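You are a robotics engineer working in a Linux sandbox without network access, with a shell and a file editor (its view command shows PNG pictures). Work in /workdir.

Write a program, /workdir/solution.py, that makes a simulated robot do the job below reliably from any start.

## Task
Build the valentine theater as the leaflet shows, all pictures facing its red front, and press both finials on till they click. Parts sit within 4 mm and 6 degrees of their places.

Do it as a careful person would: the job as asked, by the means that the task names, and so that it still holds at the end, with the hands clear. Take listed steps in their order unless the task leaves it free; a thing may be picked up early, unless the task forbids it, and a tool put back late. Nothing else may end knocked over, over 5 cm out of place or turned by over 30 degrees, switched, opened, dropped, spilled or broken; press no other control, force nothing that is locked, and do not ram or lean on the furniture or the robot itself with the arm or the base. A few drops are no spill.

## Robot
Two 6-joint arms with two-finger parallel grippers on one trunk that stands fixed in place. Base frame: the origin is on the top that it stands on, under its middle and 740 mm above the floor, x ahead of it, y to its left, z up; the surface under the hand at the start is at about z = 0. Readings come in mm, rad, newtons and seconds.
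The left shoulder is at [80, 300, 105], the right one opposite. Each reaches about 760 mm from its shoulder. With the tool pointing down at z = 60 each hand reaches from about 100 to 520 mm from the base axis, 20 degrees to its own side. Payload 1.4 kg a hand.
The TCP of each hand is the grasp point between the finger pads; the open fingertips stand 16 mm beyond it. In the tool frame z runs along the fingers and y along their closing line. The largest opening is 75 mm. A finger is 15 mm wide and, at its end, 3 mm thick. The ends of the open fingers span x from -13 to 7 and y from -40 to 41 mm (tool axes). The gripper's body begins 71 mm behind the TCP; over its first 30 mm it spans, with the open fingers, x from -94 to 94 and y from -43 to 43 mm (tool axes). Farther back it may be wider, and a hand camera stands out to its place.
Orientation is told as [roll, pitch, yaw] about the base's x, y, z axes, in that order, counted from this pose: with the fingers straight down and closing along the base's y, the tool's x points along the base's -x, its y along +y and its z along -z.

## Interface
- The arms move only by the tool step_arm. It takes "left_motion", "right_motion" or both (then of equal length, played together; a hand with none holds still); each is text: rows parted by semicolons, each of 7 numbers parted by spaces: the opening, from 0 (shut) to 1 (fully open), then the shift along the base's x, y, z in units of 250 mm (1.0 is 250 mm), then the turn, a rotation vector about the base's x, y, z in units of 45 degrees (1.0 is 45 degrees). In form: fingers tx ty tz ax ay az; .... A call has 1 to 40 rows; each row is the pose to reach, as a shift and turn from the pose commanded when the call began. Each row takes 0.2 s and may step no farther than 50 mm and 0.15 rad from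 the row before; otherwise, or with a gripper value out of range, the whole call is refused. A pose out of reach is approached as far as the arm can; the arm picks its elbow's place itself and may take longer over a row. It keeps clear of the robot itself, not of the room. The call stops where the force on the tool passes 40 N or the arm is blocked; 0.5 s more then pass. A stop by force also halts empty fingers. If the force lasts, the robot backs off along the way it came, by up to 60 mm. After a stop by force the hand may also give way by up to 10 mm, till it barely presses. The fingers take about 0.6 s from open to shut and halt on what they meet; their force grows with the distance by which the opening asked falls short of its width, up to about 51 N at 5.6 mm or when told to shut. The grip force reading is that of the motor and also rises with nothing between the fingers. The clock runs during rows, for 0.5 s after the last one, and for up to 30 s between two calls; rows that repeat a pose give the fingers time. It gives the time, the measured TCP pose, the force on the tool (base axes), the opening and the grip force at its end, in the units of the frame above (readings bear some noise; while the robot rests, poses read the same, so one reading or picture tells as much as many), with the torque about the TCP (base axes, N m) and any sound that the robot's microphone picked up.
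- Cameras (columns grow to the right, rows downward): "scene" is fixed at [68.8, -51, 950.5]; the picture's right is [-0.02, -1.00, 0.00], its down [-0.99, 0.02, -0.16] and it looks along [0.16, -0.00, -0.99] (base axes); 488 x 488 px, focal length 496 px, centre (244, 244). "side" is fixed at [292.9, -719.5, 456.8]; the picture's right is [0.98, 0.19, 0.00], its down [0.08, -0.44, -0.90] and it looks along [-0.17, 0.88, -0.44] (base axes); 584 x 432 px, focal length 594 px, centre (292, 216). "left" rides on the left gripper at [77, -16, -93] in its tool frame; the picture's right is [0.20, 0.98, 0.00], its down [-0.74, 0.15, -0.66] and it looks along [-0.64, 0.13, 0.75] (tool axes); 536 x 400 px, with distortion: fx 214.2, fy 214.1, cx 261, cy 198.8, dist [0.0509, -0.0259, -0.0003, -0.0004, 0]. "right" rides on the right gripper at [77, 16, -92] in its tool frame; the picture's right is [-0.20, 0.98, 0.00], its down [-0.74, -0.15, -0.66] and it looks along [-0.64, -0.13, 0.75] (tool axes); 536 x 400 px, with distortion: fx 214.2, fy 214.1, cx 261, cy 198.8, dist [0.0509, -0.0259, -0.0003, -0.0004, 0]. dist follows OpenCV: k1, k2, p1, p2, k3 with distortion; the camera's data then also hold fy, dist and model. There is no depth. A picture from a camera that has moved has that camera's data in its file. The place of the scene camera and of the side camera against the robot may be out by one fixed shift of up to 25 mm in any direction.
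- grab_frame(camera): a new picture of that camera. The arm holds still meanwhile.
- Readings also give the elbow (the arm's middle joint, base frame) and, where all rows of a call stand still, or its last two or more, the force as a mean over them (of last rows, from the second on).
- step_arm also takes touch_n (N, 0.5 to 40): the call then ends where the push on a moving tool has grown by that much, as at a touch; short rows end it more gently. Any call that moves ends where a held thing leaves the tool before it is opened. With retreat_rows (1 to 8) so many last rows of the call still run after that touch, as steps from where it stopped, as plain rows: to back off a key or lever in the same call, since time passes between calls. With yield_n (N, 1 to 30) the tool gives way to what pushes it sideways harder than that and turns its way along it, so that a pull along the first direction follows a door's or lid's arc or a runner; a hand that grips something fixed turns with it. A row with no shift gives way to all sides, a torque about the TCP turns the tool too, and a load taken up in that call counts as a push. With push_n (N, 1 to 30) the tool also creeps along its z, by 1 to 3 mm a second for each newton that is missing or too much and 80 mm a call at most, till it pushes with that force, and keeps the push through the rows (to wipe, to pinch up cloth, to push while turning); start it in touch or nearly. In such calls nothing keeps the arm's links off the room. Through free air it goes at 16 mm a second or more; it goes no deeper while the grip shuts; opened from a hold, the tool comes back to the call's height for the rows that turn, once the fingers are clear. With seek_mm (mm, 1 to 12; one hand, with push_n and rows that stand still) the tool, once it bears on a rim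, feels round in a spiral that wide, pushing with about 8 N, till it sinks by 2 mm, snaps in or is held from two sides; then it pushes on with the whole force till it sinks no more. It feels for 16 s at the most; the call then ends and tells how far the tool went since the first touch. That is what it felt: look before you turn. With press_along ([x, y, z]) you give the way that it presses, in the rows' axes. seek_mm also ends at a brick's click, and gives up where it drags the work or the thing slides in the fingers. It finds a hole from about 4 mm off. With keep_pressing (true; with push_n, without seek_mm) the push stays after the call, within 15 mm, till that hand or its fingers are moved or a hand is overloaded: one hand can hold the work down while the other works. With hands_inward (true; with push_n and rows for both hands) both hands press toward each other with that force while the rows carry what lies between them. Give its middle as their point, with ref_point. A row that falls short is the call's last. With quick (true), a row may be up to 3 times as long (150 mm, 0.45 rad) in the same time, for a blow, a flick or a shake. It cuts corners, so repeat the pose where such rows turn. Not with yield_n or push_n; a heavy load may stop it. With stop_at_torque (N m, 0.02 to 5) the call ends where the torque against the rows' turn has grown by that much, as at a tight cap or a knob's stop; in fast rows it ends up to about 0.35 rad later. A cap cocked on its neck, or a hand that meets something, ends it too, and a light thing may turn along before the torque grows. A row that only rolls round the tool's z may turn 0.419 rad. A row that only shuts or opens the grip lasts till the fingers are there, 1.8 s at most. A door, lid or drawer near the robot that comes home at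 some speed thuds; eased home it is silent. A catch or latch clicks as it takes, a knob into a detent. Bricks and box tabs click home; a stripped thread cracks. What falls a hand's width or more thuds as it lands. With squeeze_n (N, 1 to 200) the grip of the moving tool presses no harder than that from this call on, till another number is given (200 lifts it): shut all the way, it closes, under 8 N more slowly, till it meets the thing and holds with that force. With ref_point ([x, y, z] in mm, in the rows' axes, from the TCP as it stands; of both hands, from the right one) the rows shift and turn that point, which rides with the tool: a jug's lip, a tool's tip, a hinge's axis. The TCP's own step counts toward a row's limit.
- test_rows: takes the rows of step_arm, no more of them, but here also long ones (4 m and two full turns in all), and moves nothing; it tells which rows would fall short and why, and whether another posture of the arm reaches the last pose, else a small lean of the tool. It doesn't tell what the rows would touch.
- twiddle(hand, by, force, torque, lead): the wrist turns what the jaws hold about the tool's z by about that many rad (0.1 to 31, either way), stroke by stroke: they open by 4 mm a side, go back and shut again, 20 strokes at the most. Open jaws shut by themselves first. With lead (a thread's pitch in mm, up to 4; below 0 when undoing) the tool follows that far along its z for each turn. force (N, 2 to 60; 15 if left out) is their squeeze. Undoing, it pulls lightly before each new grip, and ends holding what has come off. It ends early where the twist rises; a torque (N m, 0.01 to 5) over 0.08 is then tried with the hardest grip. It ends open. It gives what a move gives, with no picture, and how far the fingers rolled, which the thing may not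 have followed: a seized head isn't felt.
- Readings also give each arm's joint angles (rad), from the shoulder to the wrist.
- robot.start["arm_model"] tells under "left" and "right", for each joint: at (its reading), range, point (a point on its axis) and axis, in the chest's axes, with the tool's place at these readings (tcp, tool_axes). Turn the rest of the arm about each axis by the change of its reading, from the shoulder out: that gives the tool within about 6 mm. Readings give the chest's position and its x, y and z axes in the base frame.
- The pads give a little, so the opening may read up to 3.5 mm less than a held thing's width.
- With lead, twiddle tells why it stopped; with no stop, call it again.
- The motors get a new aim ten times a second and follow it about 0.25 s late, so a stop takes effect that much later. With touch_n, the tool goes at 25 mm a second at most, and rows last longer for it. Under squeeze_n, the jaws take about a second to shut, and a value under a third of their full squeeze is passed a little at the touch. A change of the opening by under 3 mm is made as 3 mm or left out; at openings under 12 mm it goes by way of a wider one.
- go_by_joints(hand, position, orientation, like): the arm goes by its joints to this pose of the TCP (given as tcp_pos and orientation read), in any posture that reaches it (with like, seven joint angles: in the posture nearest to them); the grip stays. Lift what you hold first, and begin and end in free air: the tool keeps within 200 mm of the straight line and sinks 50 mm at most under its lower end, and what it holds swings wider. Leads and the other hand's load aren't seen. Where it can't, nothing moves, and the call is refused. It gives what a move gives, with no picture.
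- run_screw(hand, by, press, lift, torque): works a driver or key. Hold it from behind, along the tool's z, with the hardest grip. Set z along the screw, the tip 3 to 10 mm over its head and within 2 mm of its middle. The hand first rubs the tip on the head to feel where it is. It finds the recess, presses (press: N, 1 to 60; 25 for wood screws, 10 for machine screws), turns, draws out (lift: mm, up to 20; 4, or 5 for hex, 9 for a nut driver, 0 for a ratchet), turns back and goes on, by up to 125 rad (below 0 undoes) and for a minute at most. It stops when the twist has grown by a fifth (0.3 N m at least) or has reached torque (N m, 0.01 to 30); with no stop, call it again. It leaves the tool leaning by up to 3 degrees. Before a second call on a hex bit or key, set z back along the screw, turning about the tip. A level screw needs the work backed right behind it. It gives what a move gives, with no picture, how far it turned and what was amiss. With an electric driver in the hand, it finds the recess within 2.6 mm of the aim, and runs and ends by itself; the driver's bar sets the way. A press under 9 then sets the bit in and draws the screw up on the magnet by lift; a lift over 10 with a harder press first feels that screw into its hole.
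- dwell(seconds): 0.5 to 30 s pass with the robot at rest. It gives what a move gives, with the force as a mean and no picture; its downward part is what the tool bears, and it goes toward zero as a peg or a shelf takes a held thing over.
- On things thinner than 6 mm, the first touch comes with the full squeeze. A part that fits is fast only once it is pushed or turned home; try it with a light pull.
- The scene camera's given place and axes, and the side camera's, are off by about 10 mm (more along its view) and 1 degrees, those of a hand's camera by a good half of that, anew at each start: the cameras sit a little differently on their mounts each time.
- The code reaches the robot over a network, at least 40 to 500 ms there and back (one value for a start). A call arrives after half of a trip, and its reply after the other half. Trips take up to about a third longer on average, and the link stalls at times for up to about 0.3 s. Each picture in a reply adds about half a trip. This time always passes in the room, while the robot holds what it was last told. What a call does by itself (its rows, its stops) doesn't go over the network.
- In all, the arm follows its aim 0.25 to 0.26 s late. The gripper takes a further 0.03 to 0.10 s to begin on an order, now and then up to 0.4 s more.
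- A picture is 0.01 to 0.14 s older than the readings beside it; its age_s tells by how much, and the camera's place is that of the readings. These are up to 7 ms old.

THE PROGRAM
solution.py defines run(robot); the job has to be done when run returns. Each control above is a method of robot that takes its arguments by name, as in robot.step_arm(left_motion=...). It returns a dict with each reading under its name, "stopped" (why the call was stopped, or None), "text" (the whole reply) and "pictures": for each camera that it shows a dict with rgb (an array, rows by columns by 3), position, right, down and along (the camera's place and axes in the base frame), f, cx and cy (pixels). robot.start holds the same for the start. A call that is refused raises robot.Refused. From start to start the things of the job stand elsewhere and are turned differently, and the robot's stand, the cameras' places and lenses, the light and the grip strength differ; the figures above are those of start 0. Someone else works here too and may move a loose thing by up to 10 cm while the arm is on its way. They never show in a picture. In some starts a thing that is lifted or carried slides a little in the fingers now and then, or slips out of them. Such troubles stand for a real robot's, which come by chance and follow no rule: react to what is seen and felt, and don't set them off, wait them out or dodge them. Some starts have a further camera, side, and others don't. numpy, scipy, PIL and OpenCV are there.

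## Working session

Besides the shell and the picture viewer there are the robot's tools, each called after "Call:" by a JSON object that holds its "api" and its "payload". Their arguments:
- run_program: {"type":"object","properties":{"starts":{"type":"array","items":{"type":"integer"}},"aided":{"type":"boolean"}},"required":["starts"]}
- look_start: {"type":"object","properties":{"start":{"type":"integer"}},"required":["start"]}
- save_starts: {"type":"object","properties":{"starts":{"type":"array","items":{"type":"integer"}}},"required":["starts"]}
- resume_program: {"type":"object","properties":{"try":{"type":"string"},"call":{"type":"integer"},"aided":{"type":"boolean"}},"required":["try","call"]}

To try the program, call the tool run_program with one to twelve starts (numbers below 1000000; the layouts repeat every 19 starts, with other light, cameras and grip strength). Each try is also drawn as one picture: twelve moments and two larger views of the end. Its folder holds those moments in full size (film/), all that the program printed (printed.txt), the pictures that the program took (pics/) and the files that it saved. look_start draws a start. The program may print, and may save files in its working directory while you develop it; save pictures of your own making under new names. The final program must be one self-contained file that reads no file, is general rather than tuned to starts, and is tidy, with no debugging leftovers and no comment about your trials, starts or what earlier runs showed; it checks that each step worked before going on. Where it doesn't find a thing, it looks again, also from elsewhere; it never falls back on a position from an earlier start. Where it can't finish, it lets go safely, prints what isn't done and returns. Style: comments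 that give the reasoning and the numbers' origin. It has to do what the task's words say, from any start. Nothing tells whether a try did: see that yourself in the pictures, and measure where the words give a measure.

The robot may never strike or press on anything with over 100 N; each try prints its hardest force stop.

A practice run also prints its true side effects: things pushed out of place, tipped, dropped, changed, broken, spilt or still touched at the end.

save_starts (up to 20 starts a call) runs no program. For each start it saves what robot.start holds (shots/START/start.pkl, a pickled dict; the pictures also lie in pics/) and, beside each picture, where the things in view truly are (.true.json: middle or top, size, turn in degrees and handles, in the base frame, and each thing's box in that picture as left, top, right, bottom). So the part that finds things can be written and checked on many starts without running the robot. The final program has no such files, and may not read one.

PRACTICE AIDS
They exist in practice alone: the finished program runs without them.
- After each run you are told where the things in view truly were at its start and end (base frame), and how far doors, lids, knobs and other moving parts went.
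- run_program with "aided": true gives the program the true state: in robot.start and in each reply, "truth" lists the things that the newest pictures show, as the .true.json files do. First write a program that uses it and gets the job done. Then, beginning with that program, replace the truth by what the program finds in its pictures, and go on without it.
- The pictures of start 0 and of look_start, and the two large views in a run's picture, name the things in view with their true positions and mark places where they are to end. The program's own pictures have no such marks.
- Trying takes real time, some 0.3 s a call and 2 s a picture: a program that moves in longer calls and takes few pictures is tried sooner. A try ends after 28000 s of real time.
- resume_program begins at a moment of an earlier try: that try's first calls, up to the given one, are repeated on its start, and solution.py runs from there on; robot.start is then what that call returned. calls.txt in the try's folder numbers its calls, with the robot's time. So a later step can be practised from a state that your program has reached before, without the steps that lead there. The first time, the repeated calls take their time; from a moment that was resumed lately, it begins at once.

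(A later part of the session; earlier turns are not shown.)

```bash
cd /workdir && cat src/c_vision.py src/d_arm.py
```

```text
# ---------------------------------------------------------------- pictures
# Picture points (uv) are counted from the optical centre and free of distortion, until pixels are read.

class View:
    """One picture, and where its camera is believed to be (T: the axes right, down and along)."""

    def __init__(self, name, picture):
        self.name = name
        self.image = np.ascontiguousarray(picture['rgb'], np.float32) / 128
        self.f = np.array([picture['f'], picture.get('fy', picture['f'])], float)
        self.centre = np.array([picture['cx'], picture['cy']], float) - 0.5
        self.dist = np.array(picture.get('dist', np.zeros(5)), float)
        U, _, V = np.linalg.svd(np.array([picture['right'], picture['down'], picture['along']], float).T)
        self.T = pose(U @ V, picture['position'])

    def project(self, points):
        local = (np.asarray(points, float) - self.T[:3, 3]) @ self.T[:3, :3]
        return local[..., :2] / np.maximum(local[..., 2:], 1e-3) * self.f, local[..., 2]

    def pixels(self, uv):
        x, y = uv[..., 0] / self.f[0], uv[..., 1] / self.f[1]
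        k1, k2, p1, p2, k3 = self.dist[:5]
        r2 = np.minimum(x * x + y * y, 2.9)  # beyond the picture's corners the polynomial would fold back
        gain = 1 + r2 * (k1 + r2 * (k2 + r2 * k3))
        return np.stack([x * gain + 2 * p1 * x * y + p2 * (r2 + 2 * x * x),
                         y * gain + 2 * p2 * x * y + p1 * (r2 + 2 * y * y)], -1) * self.f + self.centre

    def inside(self, uv, rim=1):
        p = self.pixels(uv)
        return ((p > rim) & (p < np.array(self.image.shape[1::-1]) - 1 - rim)).all(-1)

    def read(self, uv):
        p = self.pixels(uv).astype(np.float32)
        return cv2.remap(self.image, p[..., 0], p[..., 1], cv2.INTER_LINEAR, borderMode=cv2.BORDER_REPLICATE)


def cast(view, uv, bodies):
    """Depth, colour and the body's number (-1: nothing, -2: unpainted) along the rays through uv.
    bodies: name -> (solids, pose)."""
    rays = np.c_[uv / view.f, np.ones(len(uv))] @ view.T[:3, :3].T
    depth, owner = np.full(len(uv), np.inf), np.full(len(uv), -1)
    colour = np.tile(np.array(COLOURS['room'], float), (len(uv), 1))
    u, v = np.ascontiguousarray(uv.T)
    for number, (solids, T) in enumerate(bodies.values()):
        eye = (view.T[:3, 3] - T[:3, 3]) @ T[:3, :3]
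        for solid in solids:
            corners, z = view.project(apply(T, solid.points))
            if z.max() < 5:
                continue
            low, high = corners.min(0), corners.max(0)
            i = np.flatnonzero((u >= low[0]) & (u <= high[0]) & (v >= low[1]) & (v <= high[1]) | (z.min() < 5))
            if not len(i):
                continue
            normals = solid.normals @ T[:3, :3].T
            slope = rays[i] @ normals.T
            facing = slope < -1e-9
            reach = -(solid.normals @ eye + solid.offsets) / np.where(facing, slope, np.maximum(slope, 1e-9))
            entries = np.where(facing, reach, -np.inf)
            face, entry = entries.argmax(1), entries.max(1)
            hit = (entry > 5) & (entry < np.where(facing, np.inf, reach).min(1)) & (entry < depth[i])
            depth[i[hit]], owner[i[hit]] = entry[hit], (number if solid.painted else -2)
            colour[i[hit]] = (solid.colours * (0.7 + 0.3 * normals[:, 2:]))[face[hit]]  # the light comes from above
    return depth, colour, owner


HALF = 10  # a profile across an edge has this many half-pixel steps to each side
WINDOW = np.exp(-0.5 * ((np.arange(2 * HALF - 1) - HALF + 1) / 4.8) ** 2).astype(np.float32)


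class Edges:
    """Points on the edges of the named bodies that should show in a view, each with the colour steps that the
    model expects across it."""

    def __init__(self, view, bodies, names, spacing=6.0):
        self.view = view
        A, B, body = self.segments(view, bodies, names)
        (a, za), (b, zb) = view.project(A), view.project(B)
        length = np.linalg.norm(b - a, axis=1)
        count = np.where(length > 1.5, np.maximum(1, length // spacing), 0).astype(int)
        line = np.repeat(np.arange(len(a)), count)
        s = (np.arange(len(line)) - np.repeat(np.cumsum(count) - count, count) + 0.5) / count[line]
        uv = a[line] + (b - a)[line] * s[:, None]
        s = s * za[line] / (s * za[line] + (1 - s) * zb[line])  # the same share, in space
        z = za[line] + (zb - za)[line] * s
        across = (b - a)[line, ::-1] * [-1, 1] / length[line, None]
        i = np.flatnonzero(view.inside(uv, 4))
        depth = cast(view, np.r_[uv[i] + 0.02 * across[i], uv[i] - 0.02 * across[i]], bodies)[0]
        i = i[depth.reshape(2, -1).max(0) > z[i] - 0.4]
        steps = (np.arange(2 * HALF) - HALF + 0.5) / 2
        depth, colour, owner = cast(view, (uv[i, None] + across[i, None] * steps[:, None]).reshape(-1, 2), bodies)
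        depth, owner = depth.reshape(-1, 2 * HALF), owner.reshape(-1, 2 * HALF)
        jumps = np.diff(np.log(colour + 25).reshape(-1, 2 * HALF, 3), axis=1)
        # Leave out edges without contrast, those in a crowd, and those that run close behind another thing's outline.
        behind = ((owner != body[line[i], None]) & (depth < z[i, None] - 4))[:, HALF - 5:HALF + 5].any(1)
        sizes = np.linalg.norm(jumps, axis=2)
        keep = (sizes[:, HALF - 1] > 0.13) & ((sizes > 0.1).sum(1) < 5) & ~(owner == -2).any(1) & ~behind
        i = i[keep]
        self.uv, self.across, self.line, self.z = uv[i], across[i], line[i], z[i]
        self.body = np.array(list(bodies))[body[self.line]]
        self.points = A[self.line] + (B - A)[self.line] * s[i, None]
        template = gaussian_filter1d(jumps[keep], 2.0, axis=1, mode='constant')  # the lenses blur by about a pixel
        self.template = template / np.sqrt((template ** 2).sum(2) @ WINDOW)[:, None, None]
        # How many pixels each point goes across its edge for a millimetre along each axis.
        self.pull = np.c_[self.across * view.f, -(self.across * self.uv).sum(1)] / self.z[:, None] @ view.T[:3, :3].T

    @staticmethod
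    def segments(view, bodies, names):
        """The ends and body numbers of the edges that face the camera, cut off 30 mm before it."""
        rows = [np.zeros((0, 7))]
        for number, (name, (solids, T)) in enumerate(bodies.items()):
            eye = (view.T[:3, 3] - T[:3, 3]) @ T[:3, :3]
            for solid in solids if name in names else ():
                shown = (solid.normals @ eye + solid.offsets > 0)[solid.edges[:, 2:]].sum(1)
                ends = apply(T, solid.points)[solid.edges[shown == 1 if solid.smooth else shown >= 1, :2]]
                rows.append(np.c_[ends.reshape(-1, 6), np.full(len(ends), number)])
        rows = np.concatenate(rows)
        rows = rows[np.maximum(view.project(rows[:, :3])[1], view.project(rows[:, 3:6])[1]) > 31]
        A, B = rows[:, :3], rows[:, 3:6]
        za, zb = view.project(A)[1][:, None], view.project(B)[1][:, None]
        cut = A + (B - A) * (30 - za) / (zb - za + 1e-9)
        return np.where(za < 30, cut, A), np.where(zb < 30, cut, B), rows[:, 6].astype(int)

    def moves(self, origin):
        """How far each point goes across its edge for a twist about origin."""
        return np.c_[self.pull, np.cross(self.points - origin, self.pull)]

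    def match(self, reach):
        """Finds, up to reach pixels to either side of each point, the places that look like its edge."""
        k = self.middle = int(2 * reach) + 2
        steps = (np.arange(2 * (HALF + k)) - HALF - k + 0.5) / 2
        line = self.uv[:, None] + self.across[:, None] * steps[:, None]
        along = self.across[:, None, ::-1] * [1, -1]
        real = sum(self.view.read(line + along * o) for o in range(-2, 3)) / 5
        level = gaussian_filter1d(real, 4.0, axis=1)[:, HALF:HALF + 2 * k + 1] + 0.2
        real = gaussian_filter1d(np.diff(real, axis=1), 1.2, axis=1)
        windows = np.lib.stride_tricks.sliding_window_view
        dots = np.einsum('nsck,nkc->nsc', windows(real, len(WINDOW), axis=1), (self.template * WINDOW[:, None]).astype(np.float32))
        energy = (windows(real ** 2, len(WINDOW), axis=1) @ WINDOW / level ** 2).sum(2)
        # The likeness is taken on relative steps, which light and colour cast don't change; the place on the
        # plain ones, which don't draw it toward the dark side.
        likeness = (dots / level).sum(2) / np.sqrt(energy + 0.06 ** 2) * self.view.inside(line[:, HALF:HALF + 2 * k + 1])
        d = dots.sum(2)
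        before, here, after = d[:, :-2], d[:, 1:-1], d[:, 2:]
        self.merit = np.pad((here > before) & (here >= after), ((0, 0), (1, 1))) * (likeness > 0.35) * likeness ** 2
        self.offset = np.tile((np.arange(2 * k + 1) - k) / 2, (len(d), 1))
        self.offset[:, 1:-1] += np.clip(0.25 * (after - before) / np.maximum(2 * here - before - after, 1e-6), -0.25, 0.25)

    def pick(self, expected, width):
        """Each point's best match within about width of the expected offset: its offset, and its merit (0 to 1)."""
        merit = self.merit * np.exp(-0.5 * ((self.offset - expected[:, None]) / width) ** 2)
        return self.offset[np.arange(len(merit)), merit.argmax(1)], merit.max(1)

    def search(self, i, J, start, cov, rng):
        """The change of state, likely under cov, that lays most of the points i on matching edges.  J tells how
        the state moves them, start their offsets so far.  Random guesses, ever closer round the best ones."""
        values, vectors = np.linalg.eigh(cov)
        L = vectors * np.sqrt(np.maximum(values, 0))
        _, sizes, V = np.linalg.svd(J @ L / math.sqrt(len(J)), full_matrices=False)
        sizes = sizes[:int(np.clip((sizes > 0.4).sum(), 1, 8))]
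        L = L @ V[:len(sizes)].T
        guesses = np.r_[np.zeros((1, len(sizes))), 1.2 * rng.normal(size=(3000, len(sizes)))]
        width = max(1.0, 0.22 * sizes[0])
        every = slice(None, None, 1 + len(i) // 400)
        for _ in range(6):
            table = gaussian_filter1d(self.merit[i[every]], 2 * width, axis=1, mode='constant') * 5 * width
            table -= table.mean(1, keepdims=True)
            column = np.rint(2 * (guesses @ (J[every] @ L).T + start[every])).astype(int) + self.middle
            gain = table[np.arange(len(table)), np.clip(column, 0, 2 * self.middle)].mean(1) - 0.003 * (guesses ** 2).sum(1)
            guesses = np.repeat(guesses[np.argsort(-gain)[:24]], 40, 0)
            guesses[1:] += rng.normal(size=guesses[1:].shape) * np.minimum(0.5 * width / sizes, 0.6)
            width = max(0.8, 0.7 * width)
        return L @ guesses[0]


def overhead(view, z, xs, ys, step):
    """The picture redrawn as a map of the level z; rows go along x and columns along y."""
    X, Y = np.meshgrid(np.arange(*xs, step), np.arange(*ys, step), indexing='ij')
    uv, depth = view.project(np.stack([X, Y, np.full(X.shape, z)], -1))
    return view.read(uv) * (view.inside(uv) & (depth > 0))[..., None], X, Y


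def red_plates(view, z, size, xs, ys, count):
    """The poses, best first, at which a level red plate of this size may lie at the height z."""
    image, X, Y = overhead(view, z, xs, ys, 3.0)
    r, g, b = np.moveaxis(image + 0.05, -1, 0)
    red = np.clip((r / np.maximum(g, b) - 1.4) / 0.4, 0, 1).astype(np.float32)  # the paint has 2, wood 1.25
    u, v = np.meshgrid(*[np.arange(-135, 136, 3.0)] * 2, indexing='ij')
    best, turn = np.full(red.shape, -1.0), np.zeros(red.shape)
    for degrees in range(-90, 90, 3):
        c, s = math.cos(degrees * DEG), math.sin(degrees * DEG)
        out = np.maximum(np.abs(c * u + s * v) - size[0] / 2, np.abs(c * v - s * u) - size[1] / 2)
        plate, rim = out < 0, (out > 3) & (out < 18)
        score = cv2.filter2D(red, -1, (plate / plate.sum() - rim / rim.sum()).astype(np.float32), borderType=cv2.BORDER_CONSTANT)
        turn[score > best] = degrees
        best = np.maximum(best, score)
    found = []
    while len(found) < count and best.max() > 0.25:
        i = np.unravel_index(best.argmax(), best.shape)
        found.append(pose(rz(turn[i]), (X[i], Y[i], 0)))
        best[np.hypot(X - X[i], Y - Y[i]) < 45] = 0
    return found


def hue(rgb):
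    """What is left of a colour without its brightness."""
    logs = np.log(np.asarray(rgb, np.float32) + 12)
    return logs - logs.mean(-1, keepdims=True)


def bare(view, points, bodies):
    """Whether the bare board or table should show in line with each of these points, and the colour there."""
    uv, depth = view.project(points)
    _, colour, owner = cast(view, uv, bodies)
    return np.isin(owner, [k for k, name in enumerate(bodies) if name in ('board', 'room')]) & view.inside(uv) & (depth > 0), colour


def cover(view, bodies, solids, colour, rests, middle, radius, step):
    """How much of a loose thing's outline shows its colour instead of the ground's (-1 to 1), for each of the
    poses that it can rest in, shifted over a square grid round middle.  bodies is all else, which may hide it
    or have its colour."""
    z = apply(rests[0], np.concatenate([solid.points for solid in solids]))[:, 2].mean()
    rim = int(max(np.abs(solid.points).max() for solid in solids) * 1.7 / step) + 2
    n = int(radius / step) + rim
    image, X, Y = overhead(view, z, *[(c - n * step, c + (n + 0.5) * step) for c in middle[:2]], step)
    ground, expected = bare(view, np.c_[X.ravel(), Y.ravel(), np.full(X.size, z)], bodies)
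    ground, expected = ground.reshape(X.shape), hue(expected).reshape(image.shape)
    change, wanted = hue(128 * image) - expected, hue(COLOURS[colour]) - expected
    change -= np.median(change[ground], axis=0) if ground.any() else 0  # the camera's colour cast
    share = (change * wanted).sum(-1) / np.maximum((wanted ** 2).sum(-1), 1e-3)
    astray = np.linalg.norm(change - share[..., None] * wanted, axis=-1) > 0.2
    evidence = (np.clip(4 * share - 1.4, -1, 1) * ~astray * ground).astype(np.float32)
    evidence = cv2.morphologyEx(evidence, cv2.MORPH_CLOSE, np.ones((1 + 2 * int(4 / step),) * 2)) * ground  # fills glints
    eye, outlines = view.T[:3, 3] - (*middle[:2], 0), np.zeros((len(rests), 2 * rim + 1, 2 * rim + 1), np.float32)
    for rest, outline in zip(rests, outlines):
        for solid in solids:
            rays = apply(rest, solid.points) - eye
            flat = (eye[:2] + rays[:, :2] * (z - eye[2]) / np.minimum(rays[:, 2:], -1)) / step + rim
            cv2.fillConvexPoly(outline, cv2.convexHull(np.rint(16 * flat[:, ::-1]).astype(np.int32)), 1, shift=4)
    return np.array([cv2.filter2D(evidence, -1, outline)[rim:-rim, rim:-rim] for outline in outlines]) / max(1, outlines[0].sum())


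# ---------------------------------------------------------------- an arm's geometry
# From robot.start["arm_model"].  Angles are counted as on the right arm, the fifth from its middle.

UPPER_ARM, FOREARM, CROOK, WRIST, TOOL = 264.0, 252.24, 0.2402, 73.9, np.array([43.9, 0.0, 166.5])
# The elbow is kept from straightening, where the robot's own solver gives up.
LIMITS = np.array([(-2.4, 2.4), (-1.2, 2.05), (0.48, 2.9), (-1.535, 1.535), (-1.535, 1.535), (-2.059, 2.059)])
# How far each joint gives (rad for each N m): in its motor, as found by pressing, and unread beyond its motor,
# as fitted to camera poses.
SERVO, FLEX = np.array([3, 3, 3, 70, 65, 70]) / 1000, np.array([0, 0.7, 1, 4.5, 12.5, 0]) / 1000
SIDE = dict(left=1, right=-1)
OTHER = dict(left='right', right='left')
FIRST_JOINT = {hand: shift(60, 300 * side, 105) for hand, side in SIDE.items()}  # in the robot's base frame


def spin(axis, angles):
    R = np.zeros(np.shape(angles) + (3, 3))
    i, j = (axis + 1) % 3, (axis + 2) % 3
    R[..., axis, axis] = 1
    R[..., i, i] = R[..., j, j] = np.cos(angles)
    R[..., j, i], R[..., i, j] = np.sin(angles), -np.sin(angles)
    return R


class Links:
    """The places of an arm's joints for the angles q (one set, or a row of them); base is its first joint's pose."""

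    def __init__(self, base, q):
        self.swing = base[:3, :3] @ spin(2, q[..., 0])
        self.upper = self.swing @ spin(1, q[..., 1])
        self.fore = self.swing @ spin(1, q[..., 1] + q[..., 2] - CROOK)
        self.last = self.swing @ spin(1, q[..., 1] + q[..., 2] + q[..., 3])
        self.R = self.last @ spin(0, q[..., 4]) @ spin(2, q[..., 5])
        self.shoulder = base[:3, 3] + 20 * self.swing[..., 0]
        self.elbow = self.shoulder + UPPER_ARM * self.upper[..., 2]
        self.wrist = self.elbow + FOREARM * self.fore[..., 2]
        self.knuckle = self.wrist + WRIST * self.last[..., 2]
        self.tcp = self.knuckle + self.R @ TOOL
        self.pivots = (base[:3, 3], self.shoulder, self.elbow, self.wrist, self.knuckle, self.knuckle)
        self.axes = (base[:3, 2], *[self.swing[..., 1]] * 3, self.last[..., 0], self.R[..., 2])

    def tool(self):
        return pose(self.R, self.tcp)

    def jacobian(self):
        return np.r_[np.cross(self.axes, self.tcp - np.array(self.pivots)).T, np.array(self.axes).T]

    def sag(self):
        """How far each joint gives under the arm's weight, beyond what its motor reads (rad)."""
        kilos = np.array([1.3, 1.2, 0.45, 0.4, 0.7])
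        middles = np.array([(self.shoulder + self.elbow) / 2, 0.45 * self.elbow + 0.55 * self.wrist,
                            (self.wrist + self.knuckle) / 2, self.knuckle + 15 * self.R[:, 2], self.knuckle + 75 * self.R[:, 2]])
        levers = [kilos[k:] @ (middles[k:] - self.pivots[k + 1]) for k in range(5)]
        torques = 0.00981 * (np.cross(levers, (0, 0, -1)) * self.axes[1:]).sum(1)
        return np.r_[0, torques] * FLEX


def solve(base, T):
    """The joint angles that put the tool at T.  Out of reach, the elbow comes out straight, beyond its limit."""
    T = inv(base) @ T
    x, y, z = T[:3, 3] - T[:3, :3] @ TOOL
    swing = math.atan2(y, x)
    R = spin(2, -swing) @ T[:3, :3]
    pitch = (math.atan2(R[0, 2], R[2, 2]) + math.pi / 2) % (2 * math.pi) - math.pi / 2
    out, up = math.hypot(x, y) - 20 - WRIST * math.sin(pitch), z - WRIST * math.cos(pitch)
    bend = math.acos(min(1, max(-1, (out ** 2 + up ** 2 - UPPER_ARM ** 2 - FOREARM ** 2) / (2 * UPPER_ARM * FOREARM))))
    lean = math.atan2(out, up) - math.atan2(FOREARM * math.sin(bend), UPPER_ARM + FOREARM * math.cos(bend))
    return np.array([swing, lean, bend + CROOK, pitch - lean - bend - CROOK,
                     math.asin(min(1, max(-1, -R[1, 2]))), math.atan2(R[1, 0], R[1, 1])])


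def leeway(q):
    """The least distance of any joint from its limits (rad)."""
    return float(np.minimum(q - LIMITS[:, 0], LIMITS[:, 1] - q).min())


LINK_BOXES = dict(upper=((-45, 45), (-45, 45), (-60, UPPER_ARM + 45)), fore=((-75, 35), (-42, 42), (-40, FOREARM + 40)),
                  last=((-85, 36), (-36, 36), (-36, WRIST + 36)))
LINK_SOLIDS = {link: [box(*ranges, None)] for link, ranges in LINK_BOXES.items()}
```

```bash
cd /workdir && cat src/e_belief.py src/f_space.py src/g_hands.py
```

```text
# ---------------------------------------------------------------- what is known, and how well

SLACK = spread(0.6, 0.13)  # what the model of an arm's errors leaves unexplained in a new posture


class Belief:
    """A Kalman filter.  Each entry has six degrees of freedom, and is a pose or a list of six numbers:
    a thing's or a fixed camera's pose (a held part's in the tool frame), and for each hand its base, the
    offsets of its joints, its camera's mount and its slack (a twist of the tool)."""

    def __init__(self):
        self.value, self.span, self.cov = {}, {}, np.zeros((0, 0))
        self.holder = {}  # part -> the hand that it rides with
        self.angles, self.opening, self.play = {}, {}, dict(left=0.0, right=0.0)
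        self.rng = np.random.default_rng(0)

    def set(self, name, value, cov):
        """Starts an entry afresh, unrelated to the others."""
        if name not in self.span:
            self.span[name] = slice(len(self.cov), len(self.cov) + 6)
            self.cov = np.pad(self.cov, (0, 6))
        s = self.span[name]
        self.value[name] = np.array(value, float)
        self.cov[s, :] = self.cov[:, s] = 0
        self.cov[s, s] = cov

    def loosen(self, names, cov):
        """These things may have moved as one, by a twist with this spread: a held part about the pads, others
        about the first one's origin."""
        pivot = PADS if names[0] in self.holder else self.value[names[0]][:3, 3]
        G = np.zeros((len(self.cov), 6))
        for name in names:
            G[self.span[name]] = carry(self.value[name][:3, 3] - pivot)
        self.cov = self.cov + G @ cov @ G.T

    def strain(self, hand):
        """A push bends the arm beyond its motors, which the readings don't show."""
        self.cov[self.span[hand + ' slack'], self.span[hand + ' slack']] += SLACK

    def changed(self, values, change):
        return {name: (nudge if v.ndim == 2 else np.add)(v, change[self.span[name]]) for name, v in values.items()}

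    def read_arm(self, hand, angles, opening):
        """Takes a hand's new readings.  Its slack is kept over a short way and forgotten over a long one."""
        step = angles - self.angles.get(hand, angles)
        self.angles[hand], self.opening[hand] = angles, opening
        self.play[hand] = float(np.clip(self.play[hand] - 0.5 * step[0], -0.0013, 0.0013))  # the first joint's backlash
        if hand + ' slack' in self.span:
            kept, s = math.exp(-norm(step) / 0.35), self.span[hand + ' slack']
            self.value[hand + ' slack'] *= kept
            self.cov[s, :] *= kept
            self.cov[:, s] *= kept
            self.cov[s, s] += (1 - kept ** 2) * SLACK

    def error(self, hand, angles):
        """By how much the true angles exceed the read ones."""
        return self.value[hand + ' joints'] + Links(self.value[hand + ' base'], angles).sag() + np.eye(6)[0] * self.play[hand]

    def links(self, hand):
        return Links(self.value[hand + ' base'], self.angles[hand] + self.error(hand, self.angles[hand]))

    def tool(self, hand):
        return nudge(self.links(hand).tool(), self.value[hand + ' slack'])

    def angles_for(self, hand, T):
        """The angles that the motors read when the tool truly is at T."""
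        q = solve(self.value[hand + ' base'], T)
        return q - self.error(hand, q - self.value[hand + ' joints'])

    def rider(self, name):
        """The hand that a part or a camera rides with, if any."""
        return self.holder.get(name) or next((hand for hand in SIDE if name == hand + ' camera'), None)

    def pose(self, name):
        hand = self.rider(name)
        return self.tool(hand) @ self.value[name] if hand else self.value[name]

    def tool_rows(self, hand):
        """How the state twists the tool."""
        rows, links = np.zeros((6, len(self.cov))), self.links(hand)
        rows[:, self.span[hand + ' base']] = carry(links.tcp - self.value[hand + ' base'][:3, 3])
        rows[:, self.span[hand + ' joints']] = links.jacobian()
        rows[:, self.span[hand + ' slack']] = np.eye(6)
        return rows

    def rows(self, name):
        """How the state twists a thing or a camera."""
        rows, hand = np.zeros((6, len(self.cov))), self.rider(name)
        R = self.tool(hand)[:3, :3] if hand else np.eye(3)
        rows[:, self.span[name]] = both(R)
        return rows + carry(R @ self.value[name][:3, 3]) @ self.tool_rows(hand) if hand else rows

    def doubt(self, name):
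        rows = self.rows(name)
        return rows @ self.cov @ rows.T

    def put(self, part, T, cov):
        """The part now stands by itself at T."""
        self.holder.pop(part, None)
        self.set(part, T, cov)

    def forget(self, part):
        self.holder.pop(part, None)
        self.value.pop(part, None)

    def things(self):
        return [name for name in SHAPES if name in self.value]

    def bodies(self, camera):
        """All that this camera may see: name -> (solids, pose)."""
        bodies = {name: (SHAPES[name].solids, self.pose(name)) for name in self.things()}
        for hand in SIDE:
            if hand + ' base' in self.value:
                links, tool = self.links(hand), self.tool(hand)
                for side in (-1, 1):
                    bodies[f'{hand} finger {side}'] = (FINGERS[side], tool @ shift(0, side * self.opening[hand] / 2, 0))
                bodies[hand + ' palm'] = (PALM if camera == hand + ' camera' else PALM + STALK, tool)
                for link, start in (('upper', links.shoulder), ('fore', links.elbow), ('last', links.wrist)):
                    bodies[f'{hand} {link}'] = (LINK_SOLIDS[link], pose(getattr(links, link), start))
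        return bodies

    def edges(self, view, names):
        """The named things' edges in a view, and how the state moves each of their points."""
        view.T = self.pose(view.name)
        bodies = self.bodies(view.name)
        E = Edges(view, bodies, names)
        J = -E.moves(view.T[:3, 3]) @ self.rows(view.name)
        for name in set(E.body):
            if name in self.span:
                moves = E.moves(bodies[name][1][:3, 3])[E.body == name] @ self.rows(name)
            else:  # a finger
                hand = name.split()[0]
                moves = E.moves(self.tool(hand)[:3, 3])[E.body == name] @ self.tool_rows(hand)
            J[E.body == name] += moves
        # A point is good to 0.45 px; the points of one edge share 0.2 px and 0.12 mm of bias besides.
        E.weight = 1 / (0.45 ** 2 + np.bincount(E.line)[E.line] * (0.2 ** 2 + (0.12 * view.f[0] / E.z) ** 2))
        return E, J

    @staticmethod
    def refine(sets, change, mean, cov, widths):
        """Gauss-Newton from change on, under the prior (mean, cov).  sets: edges, their rows, the points to use."""
        for width in widths:
            H, pull = np.zeros(cov.shape), np.zeros(len(cov))
            for E, J, used in sets:
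                offset, merit = E.pick(J @ change, width)
                weighted = J.T * (merit * E.weight * used)
                H, pull = H + weighted @ J, pull + weighted @ (offset - J @ mean)
            after = np.linalg.solve(np.eye(len(cov)) + cov @ H, cov)
            change = mean + after @ pull
        return change, (after + after.T) / 2

    def catch(self, views, names, unsure):
        """A first, wide-reaching fit: in each view the camera by the things that are known well, then the
        unsure things by themselves.  Gives the change of state and leaves the filter as it was."""
        before, cov, total = self.value, self.cov, np.zeros(len(self.cov))
        for view in views:
            E, J = self.edges(view, names)
            doubt = np.sqrt(((J @ cov) * J).sum(1))
            if len(doubt) < 8 or np.percentile(doubt, 98) < 1.0:
                continue
            E.match(np.clip(3 * np.percentile(doubt, 98), 5, 45))
            change = np.zeros(len(cov))
            for used in (~np.isin(E.body, unsure), np.isin(E.body, unsure)):
                i = np.flatnonzero(used)
                if len(i) < 8:
                    continue
                guess = change
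                if np.percentile(((J[i] @ cov) * J[i]).sum(1), 90) > 1:
                    guess = change + E.search(i, J[i], J[i] @ change, cov, self.rng)
                guess, after = self.refine([(E, J, used)], guess, change, cov, (1.5, 1.0))
                if E.pick(J @ guess, 1.5)[1][i].mean() > 0.3:
                    change, cov = guess, 0.97 * after + 0.03 * cov * (np.abs(J @ guess).max() > 8)
            total += change
            self.value = self.changed(before, total)
        self.value = before
        return total

    def see(self, views, unsure=(), names=None):
        """Learns from pictures that were taken with nothing moving.  Gives, for each thing and each camera, how
        well its edges were met (0 to 1; a right fit has over 0.5) and how many points told so."""
        names = names or self.things()
        before, total = self.value, self.catch(views, names, unsure)
        for _ in range(4):
            self.value = self.changed(before, total)
            sets = [(E, J) for E, J in (self.edges(view, names) for view in views) if len(J)]
            for E, J in sets:
                E.match(3)
            change, cov = self.refine([(E, J, 1) for E, J in sets], 0 * total, -total, self.cov, (1.6, 1.2, 0.9, 0.8))
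            total = total + change
            if all(np.percentile(np.abs(J @ change), 97) < 0.8 for E, J in sets):
                break
        self.value, self.cov = self.changed(before, total), cov
        merits = {name: [] for name in [*names, *[view.name for view in views]]}
        for E, J in sets:
            merit = E.pick(J @ change, 1.0)[1]
            merits[E.view.name] += list(merit)
            for name in set(E.body):
                merits[name] += list(merit[E.body == name])
        return {name: (float(np.mean(m)) if m else 0.0, len(m)) for name, m in merits.items()}



# ---------------------------------------------------------------- keeping clear

REACH = np.array([400, 400, 350, 220, 170, 100])  # about how many mm of the hand a radian of each joint moves


def hand_balls(hand, opening):
    """Balls (x, y, z, radius) that cover a hand, in its tool frame."""
    finger = np.c_[FINGER_CLOUD + (0, opening / 2, 0), np.zeros(len(FINGER_CLOUD))]
    return np.r_[finger, finger * (1, -1, 1, 1), PALM_BALLS, [(80, -16 * SIDE[hand], -110, 27)]]


def hand_boxes(hand, opening):
    """Boxes that cover a hand, in its tool frame."""
    cuts = (15.5, 5, -5, -14, -23, -32, -42, -52, -62)
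    back, outer = (np.interp(-np.array(cuts[1:]), -FINGER[:, 0], FINGER[:, k]) for k in (1, 4))
    y = -16 * SIDE[hand]
    return [((x, 7), (-w - opening / 2, w + opening / 2), (z1, z0)) for x, w, z0, z1 in zip(back, outer, cuts, cuts[1:])] + [
        ((-95, 8), (-48, 48), (-92, -59)), ((-95, -10), (-33, 33), (-205, -92)), ((-10, 60), (-25, 25), (-136, -104)),
        ((56, 104), (y - 24, y + 24), (-134, -86))]


class Blocks:
    """A set of boxes, each given as (pose, ranges)."""

    def __init__(self, boxes):
        ranges = np.array([ranges for _, ranges in boxes], float)
        self.axes = np.concatenate([T[:3, :3] for T, _ in boxes], 1).astype(np.float32)
        self.middles = (np.array([T[:3, 3] @ T[:3, :3] for T, _ in boxes]) + ranges.mean(2)).ravel().astype(np.float32)
        self.halves = (np.diff(ranges).ravel() / 2).astype(np.float32)

    def distance(self, points):
        """From each point to the nearest box."""
        out = np.maximum(np.abs(points.reshape(-1, 3).astype(np.float32) @ self.axes - self.middles) - self.halves, 0) ** 2
        return np.sqrt((out[:, 0::3] + out[:, 1::3] + out[:, 2::3]).min(1)).reshape(points.shape[:-1])


class Space:
    """The room that one arm has, with this opening and with the load (points in the tool frame) in its hand.
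    Things named in without are left out, and so is the other arm if it is named there."""

    def __init__(self, belief, hand, opening, load=None, without=(), more=()):
        self.belief, self.hand, self.base = belief, hand, belief.value[hand + ' base']
        self.balls = hand_balls(hand, opening)
        if load is not None:
            self.balls = np.r_[self.balls, np.c_[load, np.zeros(len(load))]]
        other = OTHER[hand]
        boxes = [(belief.pose(name), ranges) for name in belief.things() for ranges in SHAPES[name].boxes
                 if name not in without and belief.holder.get(name) != hand]
        boxes += [belief.mast, (belief.value[other + ' base'], ((-65, 65), (-65, 65), (-105, 50))), *more]
        if other not in without:
            links = belief.links(other)
            boxes += [(belief.tool(other), ranges) for ranges in hand_boxes(other, belief.opening[other])]
            boxes += [(pose(getattr(links, link), start), LINK_BOXES[link])
                      for link, start in (('upper', links.shoulder), ('fore', links.elbow), ('last', links.wrist))]
        self.blocks = Blocks(boxes)
        self.own = Blocks([(np.eye(4), LINK_BOXES['upper'])]), Blocks([(self.base, ((-65, 65), (-65, 65), (-105, 50)))])

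    def clearance(self, Q):
        """The least distance to anything, for each row of true joint angles."""
        L = Links(self.base, np.atleast_2d(Q))
        hand = L.tcp[:, None] + self.balls[:, :3] @ L.R.transpose(0, 2, 1)
        arm = np.stack([L.knuckle, L.knuckle - 55 * L.last[..., 0], (L.shoulder + L.elbow) / 2]
                       + [L.elbow + (L.wrist - L.elbow) * share for share in (0, 0.25, 0.5, 0.75, 1)], 1)
        near = np.minimum.reduce([self.blocks.distance(hand), self.own[1].distance(hand),
                                  self.own[0].distance((hand - L.shoulder[:, None]) @ L.upper)])
        return np.minimum((near - self.balls[:, 3]).min(1), self.blocks.distance(arm).min(1) - 48)

    def rating(self, tools):
        """How well the arm can take these tool poses: the least leeway of its joints, and the least clearance."""
        Q = np.array([solve(self.base, T) for T in tools])
        free = min(leeway(q - self.belief.value[self.hand + ' joints']) for q in Q)
        return free, float(self.clearance(Q).min()) if free > 0 else 0.0

    def route(self, start, goal, margin):
        """Joint angles (as read) to go through from start to goal, or None.  Two trees grow toward each other.
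        Near either end, where the hand is among things, it is enough not to come closer than it is there."""
        offset = self.belief.error(self.hand, goal) / 2 + self.belief.error(self.hand, start) / 2
        ends, rng = np.array([start, goal]), self.belief.rng
        least = 0.75 * self.clearance(ends + offset)

        def free(a, b):
            """How far from a to b the way is clear, as a share."""
            shares = np.linspace(0, 1, 2 + int(norm((b - a) * REACH) / 9))[1:]
            for k in range(0, len(shares), 12):
                Q = a + (b - a) * shares[k:k + 12, None]
                needed = np.minimum(margin, (least + 0.1 * np.linalg.norm((Q[:, None] - ends) * REACH, axis=2)).min(1))
                bad = np.flatnonzero(self.clearance(Q + offset) < needed)
                if len(bad):
                    return max(0, k + bad[0] - 1) / len(shares)
            return 1.0

        def grow(tree, toward):
            nearest = min(tree, key=lambda way: norm((way[-1] - toward) * REACH))
            share = free(nearest[-1], toward)
            if share > 0:
                tree.append(nearest + [nearest[-1] + (toward - nearest[-1]) * share])
            return share

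        trees = [[start]], [[goal]]
        way = [start, goal] if free(start, goal) == 1 else None
        for k in range(0 if way else 600):
            first, second = trees[k % 2], trees[1 - k % 2]
            near = first[rng.integers(len(first))][-1]
            if k % 3 == 0:  # upward is where there most often is room
                toward = solve(self.base, nudge(Links(self.base, near).tool(), np.r_[rng.normal((0, 0, 90), 40), rng.normal(0, 0.15, 3)]))
            else:
                toward = near + (second[0][0] - near) * rng.uniform(0, 0.6) + rng.normal(size=6) * rng.uniform(0.05, 0.5)
            if grow(first, np.clip(toward, LIMITS[:, 0] + 0.04, LIMITS[:, 1] - 0.04)) > 0 and grow(second, first[-1][-1]) == 1:
                way = trees[0][-1] + trees[1][-1][-2::-1]
                break
        if way is None:
            return None
        short = [way.pop(0)]
        while way:
            k = next(k for k in range(len(way) - 1, -1, -1) if k == 0 or free(short[-1], way[k]) == 1)
            short, way = short + [way[k]], way[k + 1:]
        return short

# ---------------------------------------------------------------- moving and looking

class Trouble(Exception):
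    """A step didn't work."""


class Dropped(Trouble):
    """A part has left the fingers."""


ROW = np.r_[[250.0] * 3, [45 * DEG] * 3]  # the units of step_arm's rows
OPEN = 75.0


class Hands:
    """Moves the hands to true poses in the board's frame, and keeps the belief up to date."""

    def __init__(self, robot, belief):
        self.robot, self.belief = robot, belief
        self.reading, self.reply = {}, None
        self.note(robot.start)
        self.aim = dict(self.reading)  # what the next call's rows count from, in the terms of the readings
        self.grip = dict(left=OPEN, right=OPEN)
        self.lenses = {hand: View(hand + ' camera', robot.start['pictures'][hand]) for hand in SIDE}

    def note(self, reply):
        self.reply = reply
        for hand in SIDE:
            R = Rotation.from_euler('xyz', reply[hand + '_orientation']).as_matrix() @ DOWN
            self.reading[hand] = pose(R, reply[hand + '_tcp_pos'])
            self.belief.read_arm(hand, solve(FIRST_JOINT[hand], self.reading[hand]), reply[hand + '_gripper_width'])

    def play(self, hand, aims, **options):
        """Commands these poses, one a row."""
        for k in range(0, len(aims), 40):
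            rows = [(self.grip[hand] / OPEN, *gap(T, self.aim[hand]) / ROW) for T in aims[k:k + 40]]
            text = '; '.join(' '.join(f'{v:.5f}' for v in row) for row in rows)
            self.note(self.robot.step_arm(**{hand + '_motion': text}, **options))
            self.aim[hand] = aims[k:k + 40][-1]
            for part in [part for part in self.belief.holder if self.belief.holder[part] == hand and self.belief.opening[hand] < 0.8]:
                self.aim[hand] = self.reading[hand]
                self.belief.forget(part)
                raise Dropped(f'the {part} slipped out of the fingers')
            if self.reply['stopped'] or any('out of reach' in key for key in self.reply):
                self.aim[hand] = self.reading[hand]
                raise Trouble(f'the {hand} hand was stopped: {self.reply["stopped"] or "out of reach"}')

    def glide(self, hand, aims):
        """Plays aims in free air.  The arm comes to rest a little off its aim, about half of it by chance;
        counting the next rows from nearer to where it is makes up for the other half."""
        self.play(hand, aims)
        self.aim[hand] = nudge(self.aim[hand], 0.6 * gap(self.reading[hand], self.aim[hand]))

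    def as_read(self, hand, T, give=0.0):
        """What the readings say when the tool truly is at T.  With give (a push in N times the joints' give):
        where they would have to be aimed for the tool to press straight down there."""
        q = self.belief.angles_for(hand, nudge(T, -self.belief.value[hand + ' slack']))
        return Links(FIRST_JOINT[hand], q - give * Links(FIRST_JOINT[hand], q).jacobian()[2] / 1000).tool()

    def line(self, hand, tools, step=6.0):
        """Aims along straight lines from the present aim through these true poses, about step mm a row."""
        aims = [self.aim[hand]]
        for T in tools:
            start = aims[-1]
            twist = gap(self.as_read(hand, T), start)
            count = 1 + int(max(norm(twist[:3]), 300 * norm(twist[3:])) / step)
            aims += [nudge(start, twist * (k + 1) / count) for k in range(count)]
        return aims[1:]

    def slide(self, hand, *tools, step=6.0):
        """Goes straight through free air."""
        self.glide(hand, self.line(hand, tools, step))

    def settle(self, hand, T, mm=0.4, degrees=0.3, tries=4):
        """Works the tool to T against the joints' friction."""
        for _ in range(tries):
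            off = gap(T, self.belief.tool(hand))
            if norm(off[:3]) < mm and norm(off[3:]) < degrees * DEG:
                break
            self.slide(hand, T)

    def space(self, hand, **more):
        """The room for this hand as it is now, with what it holds."""
        held = [apply(self.belief.value[part], SHAPES[part].cloud) for part, holder in self.belief.holder.items() if holder == hand]
        return Space(self.belief, hand, max(self.belief.opening[hand], self.grip[hand]), held[0] if held else None, **more)

    def way(self, hand, T, margin=16.0, **more):
        return self.space(hand, **more).route(self.belief.angles[hand], self.belief.angles_for(hand, T), margin)

    def travel(self, hand, T, **more):
        """Goes round whatever is in the way."""
        way = self.way(hand, T, **more) or self.way(hand, T, **dict(more, margin=8.0))
        if way is None:
            raise Trouble(f'no free way for the {hand} hand')
        aims = []
        for a, b in zip(way, way[1:]):
            # Each stretch starts and ends slowly, so that the arm, which trails its aim, cuts no corner.
            L = Links(FIRST_JOINT[hand], np.linspace(a, b, 21))
            length = max(np.linalg.norm(np.diff(L.tcp, axis=0), axis=1).max() / 42, np.linalg.norm(np.diff(L.R, axis=0), axis=(1, 2)).max() / 0.185)
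            count = int(20 * length * math.pi / 2) + 2
            aims += [Links(FIRST_JOINT[hand], a + (b - a) * (1 - math.cos(math.pi * (k + 1) / count)) / 2).tool() for k in range(count)]
        self.glide(hand, aims)

    def lift(self, hand):
        """The upward force on the tool (N)."""
        return self.reply[hand + '_ft_force'][2]

    def fingers(self, hand, opening, **options):
        self.grip[hand] = opening
        self.play(hand, [self.aim[hand]] * 3, **options)
        return self.belief.opening[hand]

    def view(self, camera):
        picture = self.robot.grab_frame(camera=camera)['pictures'][camera]
        return View(camera + ' camera', picture)
```

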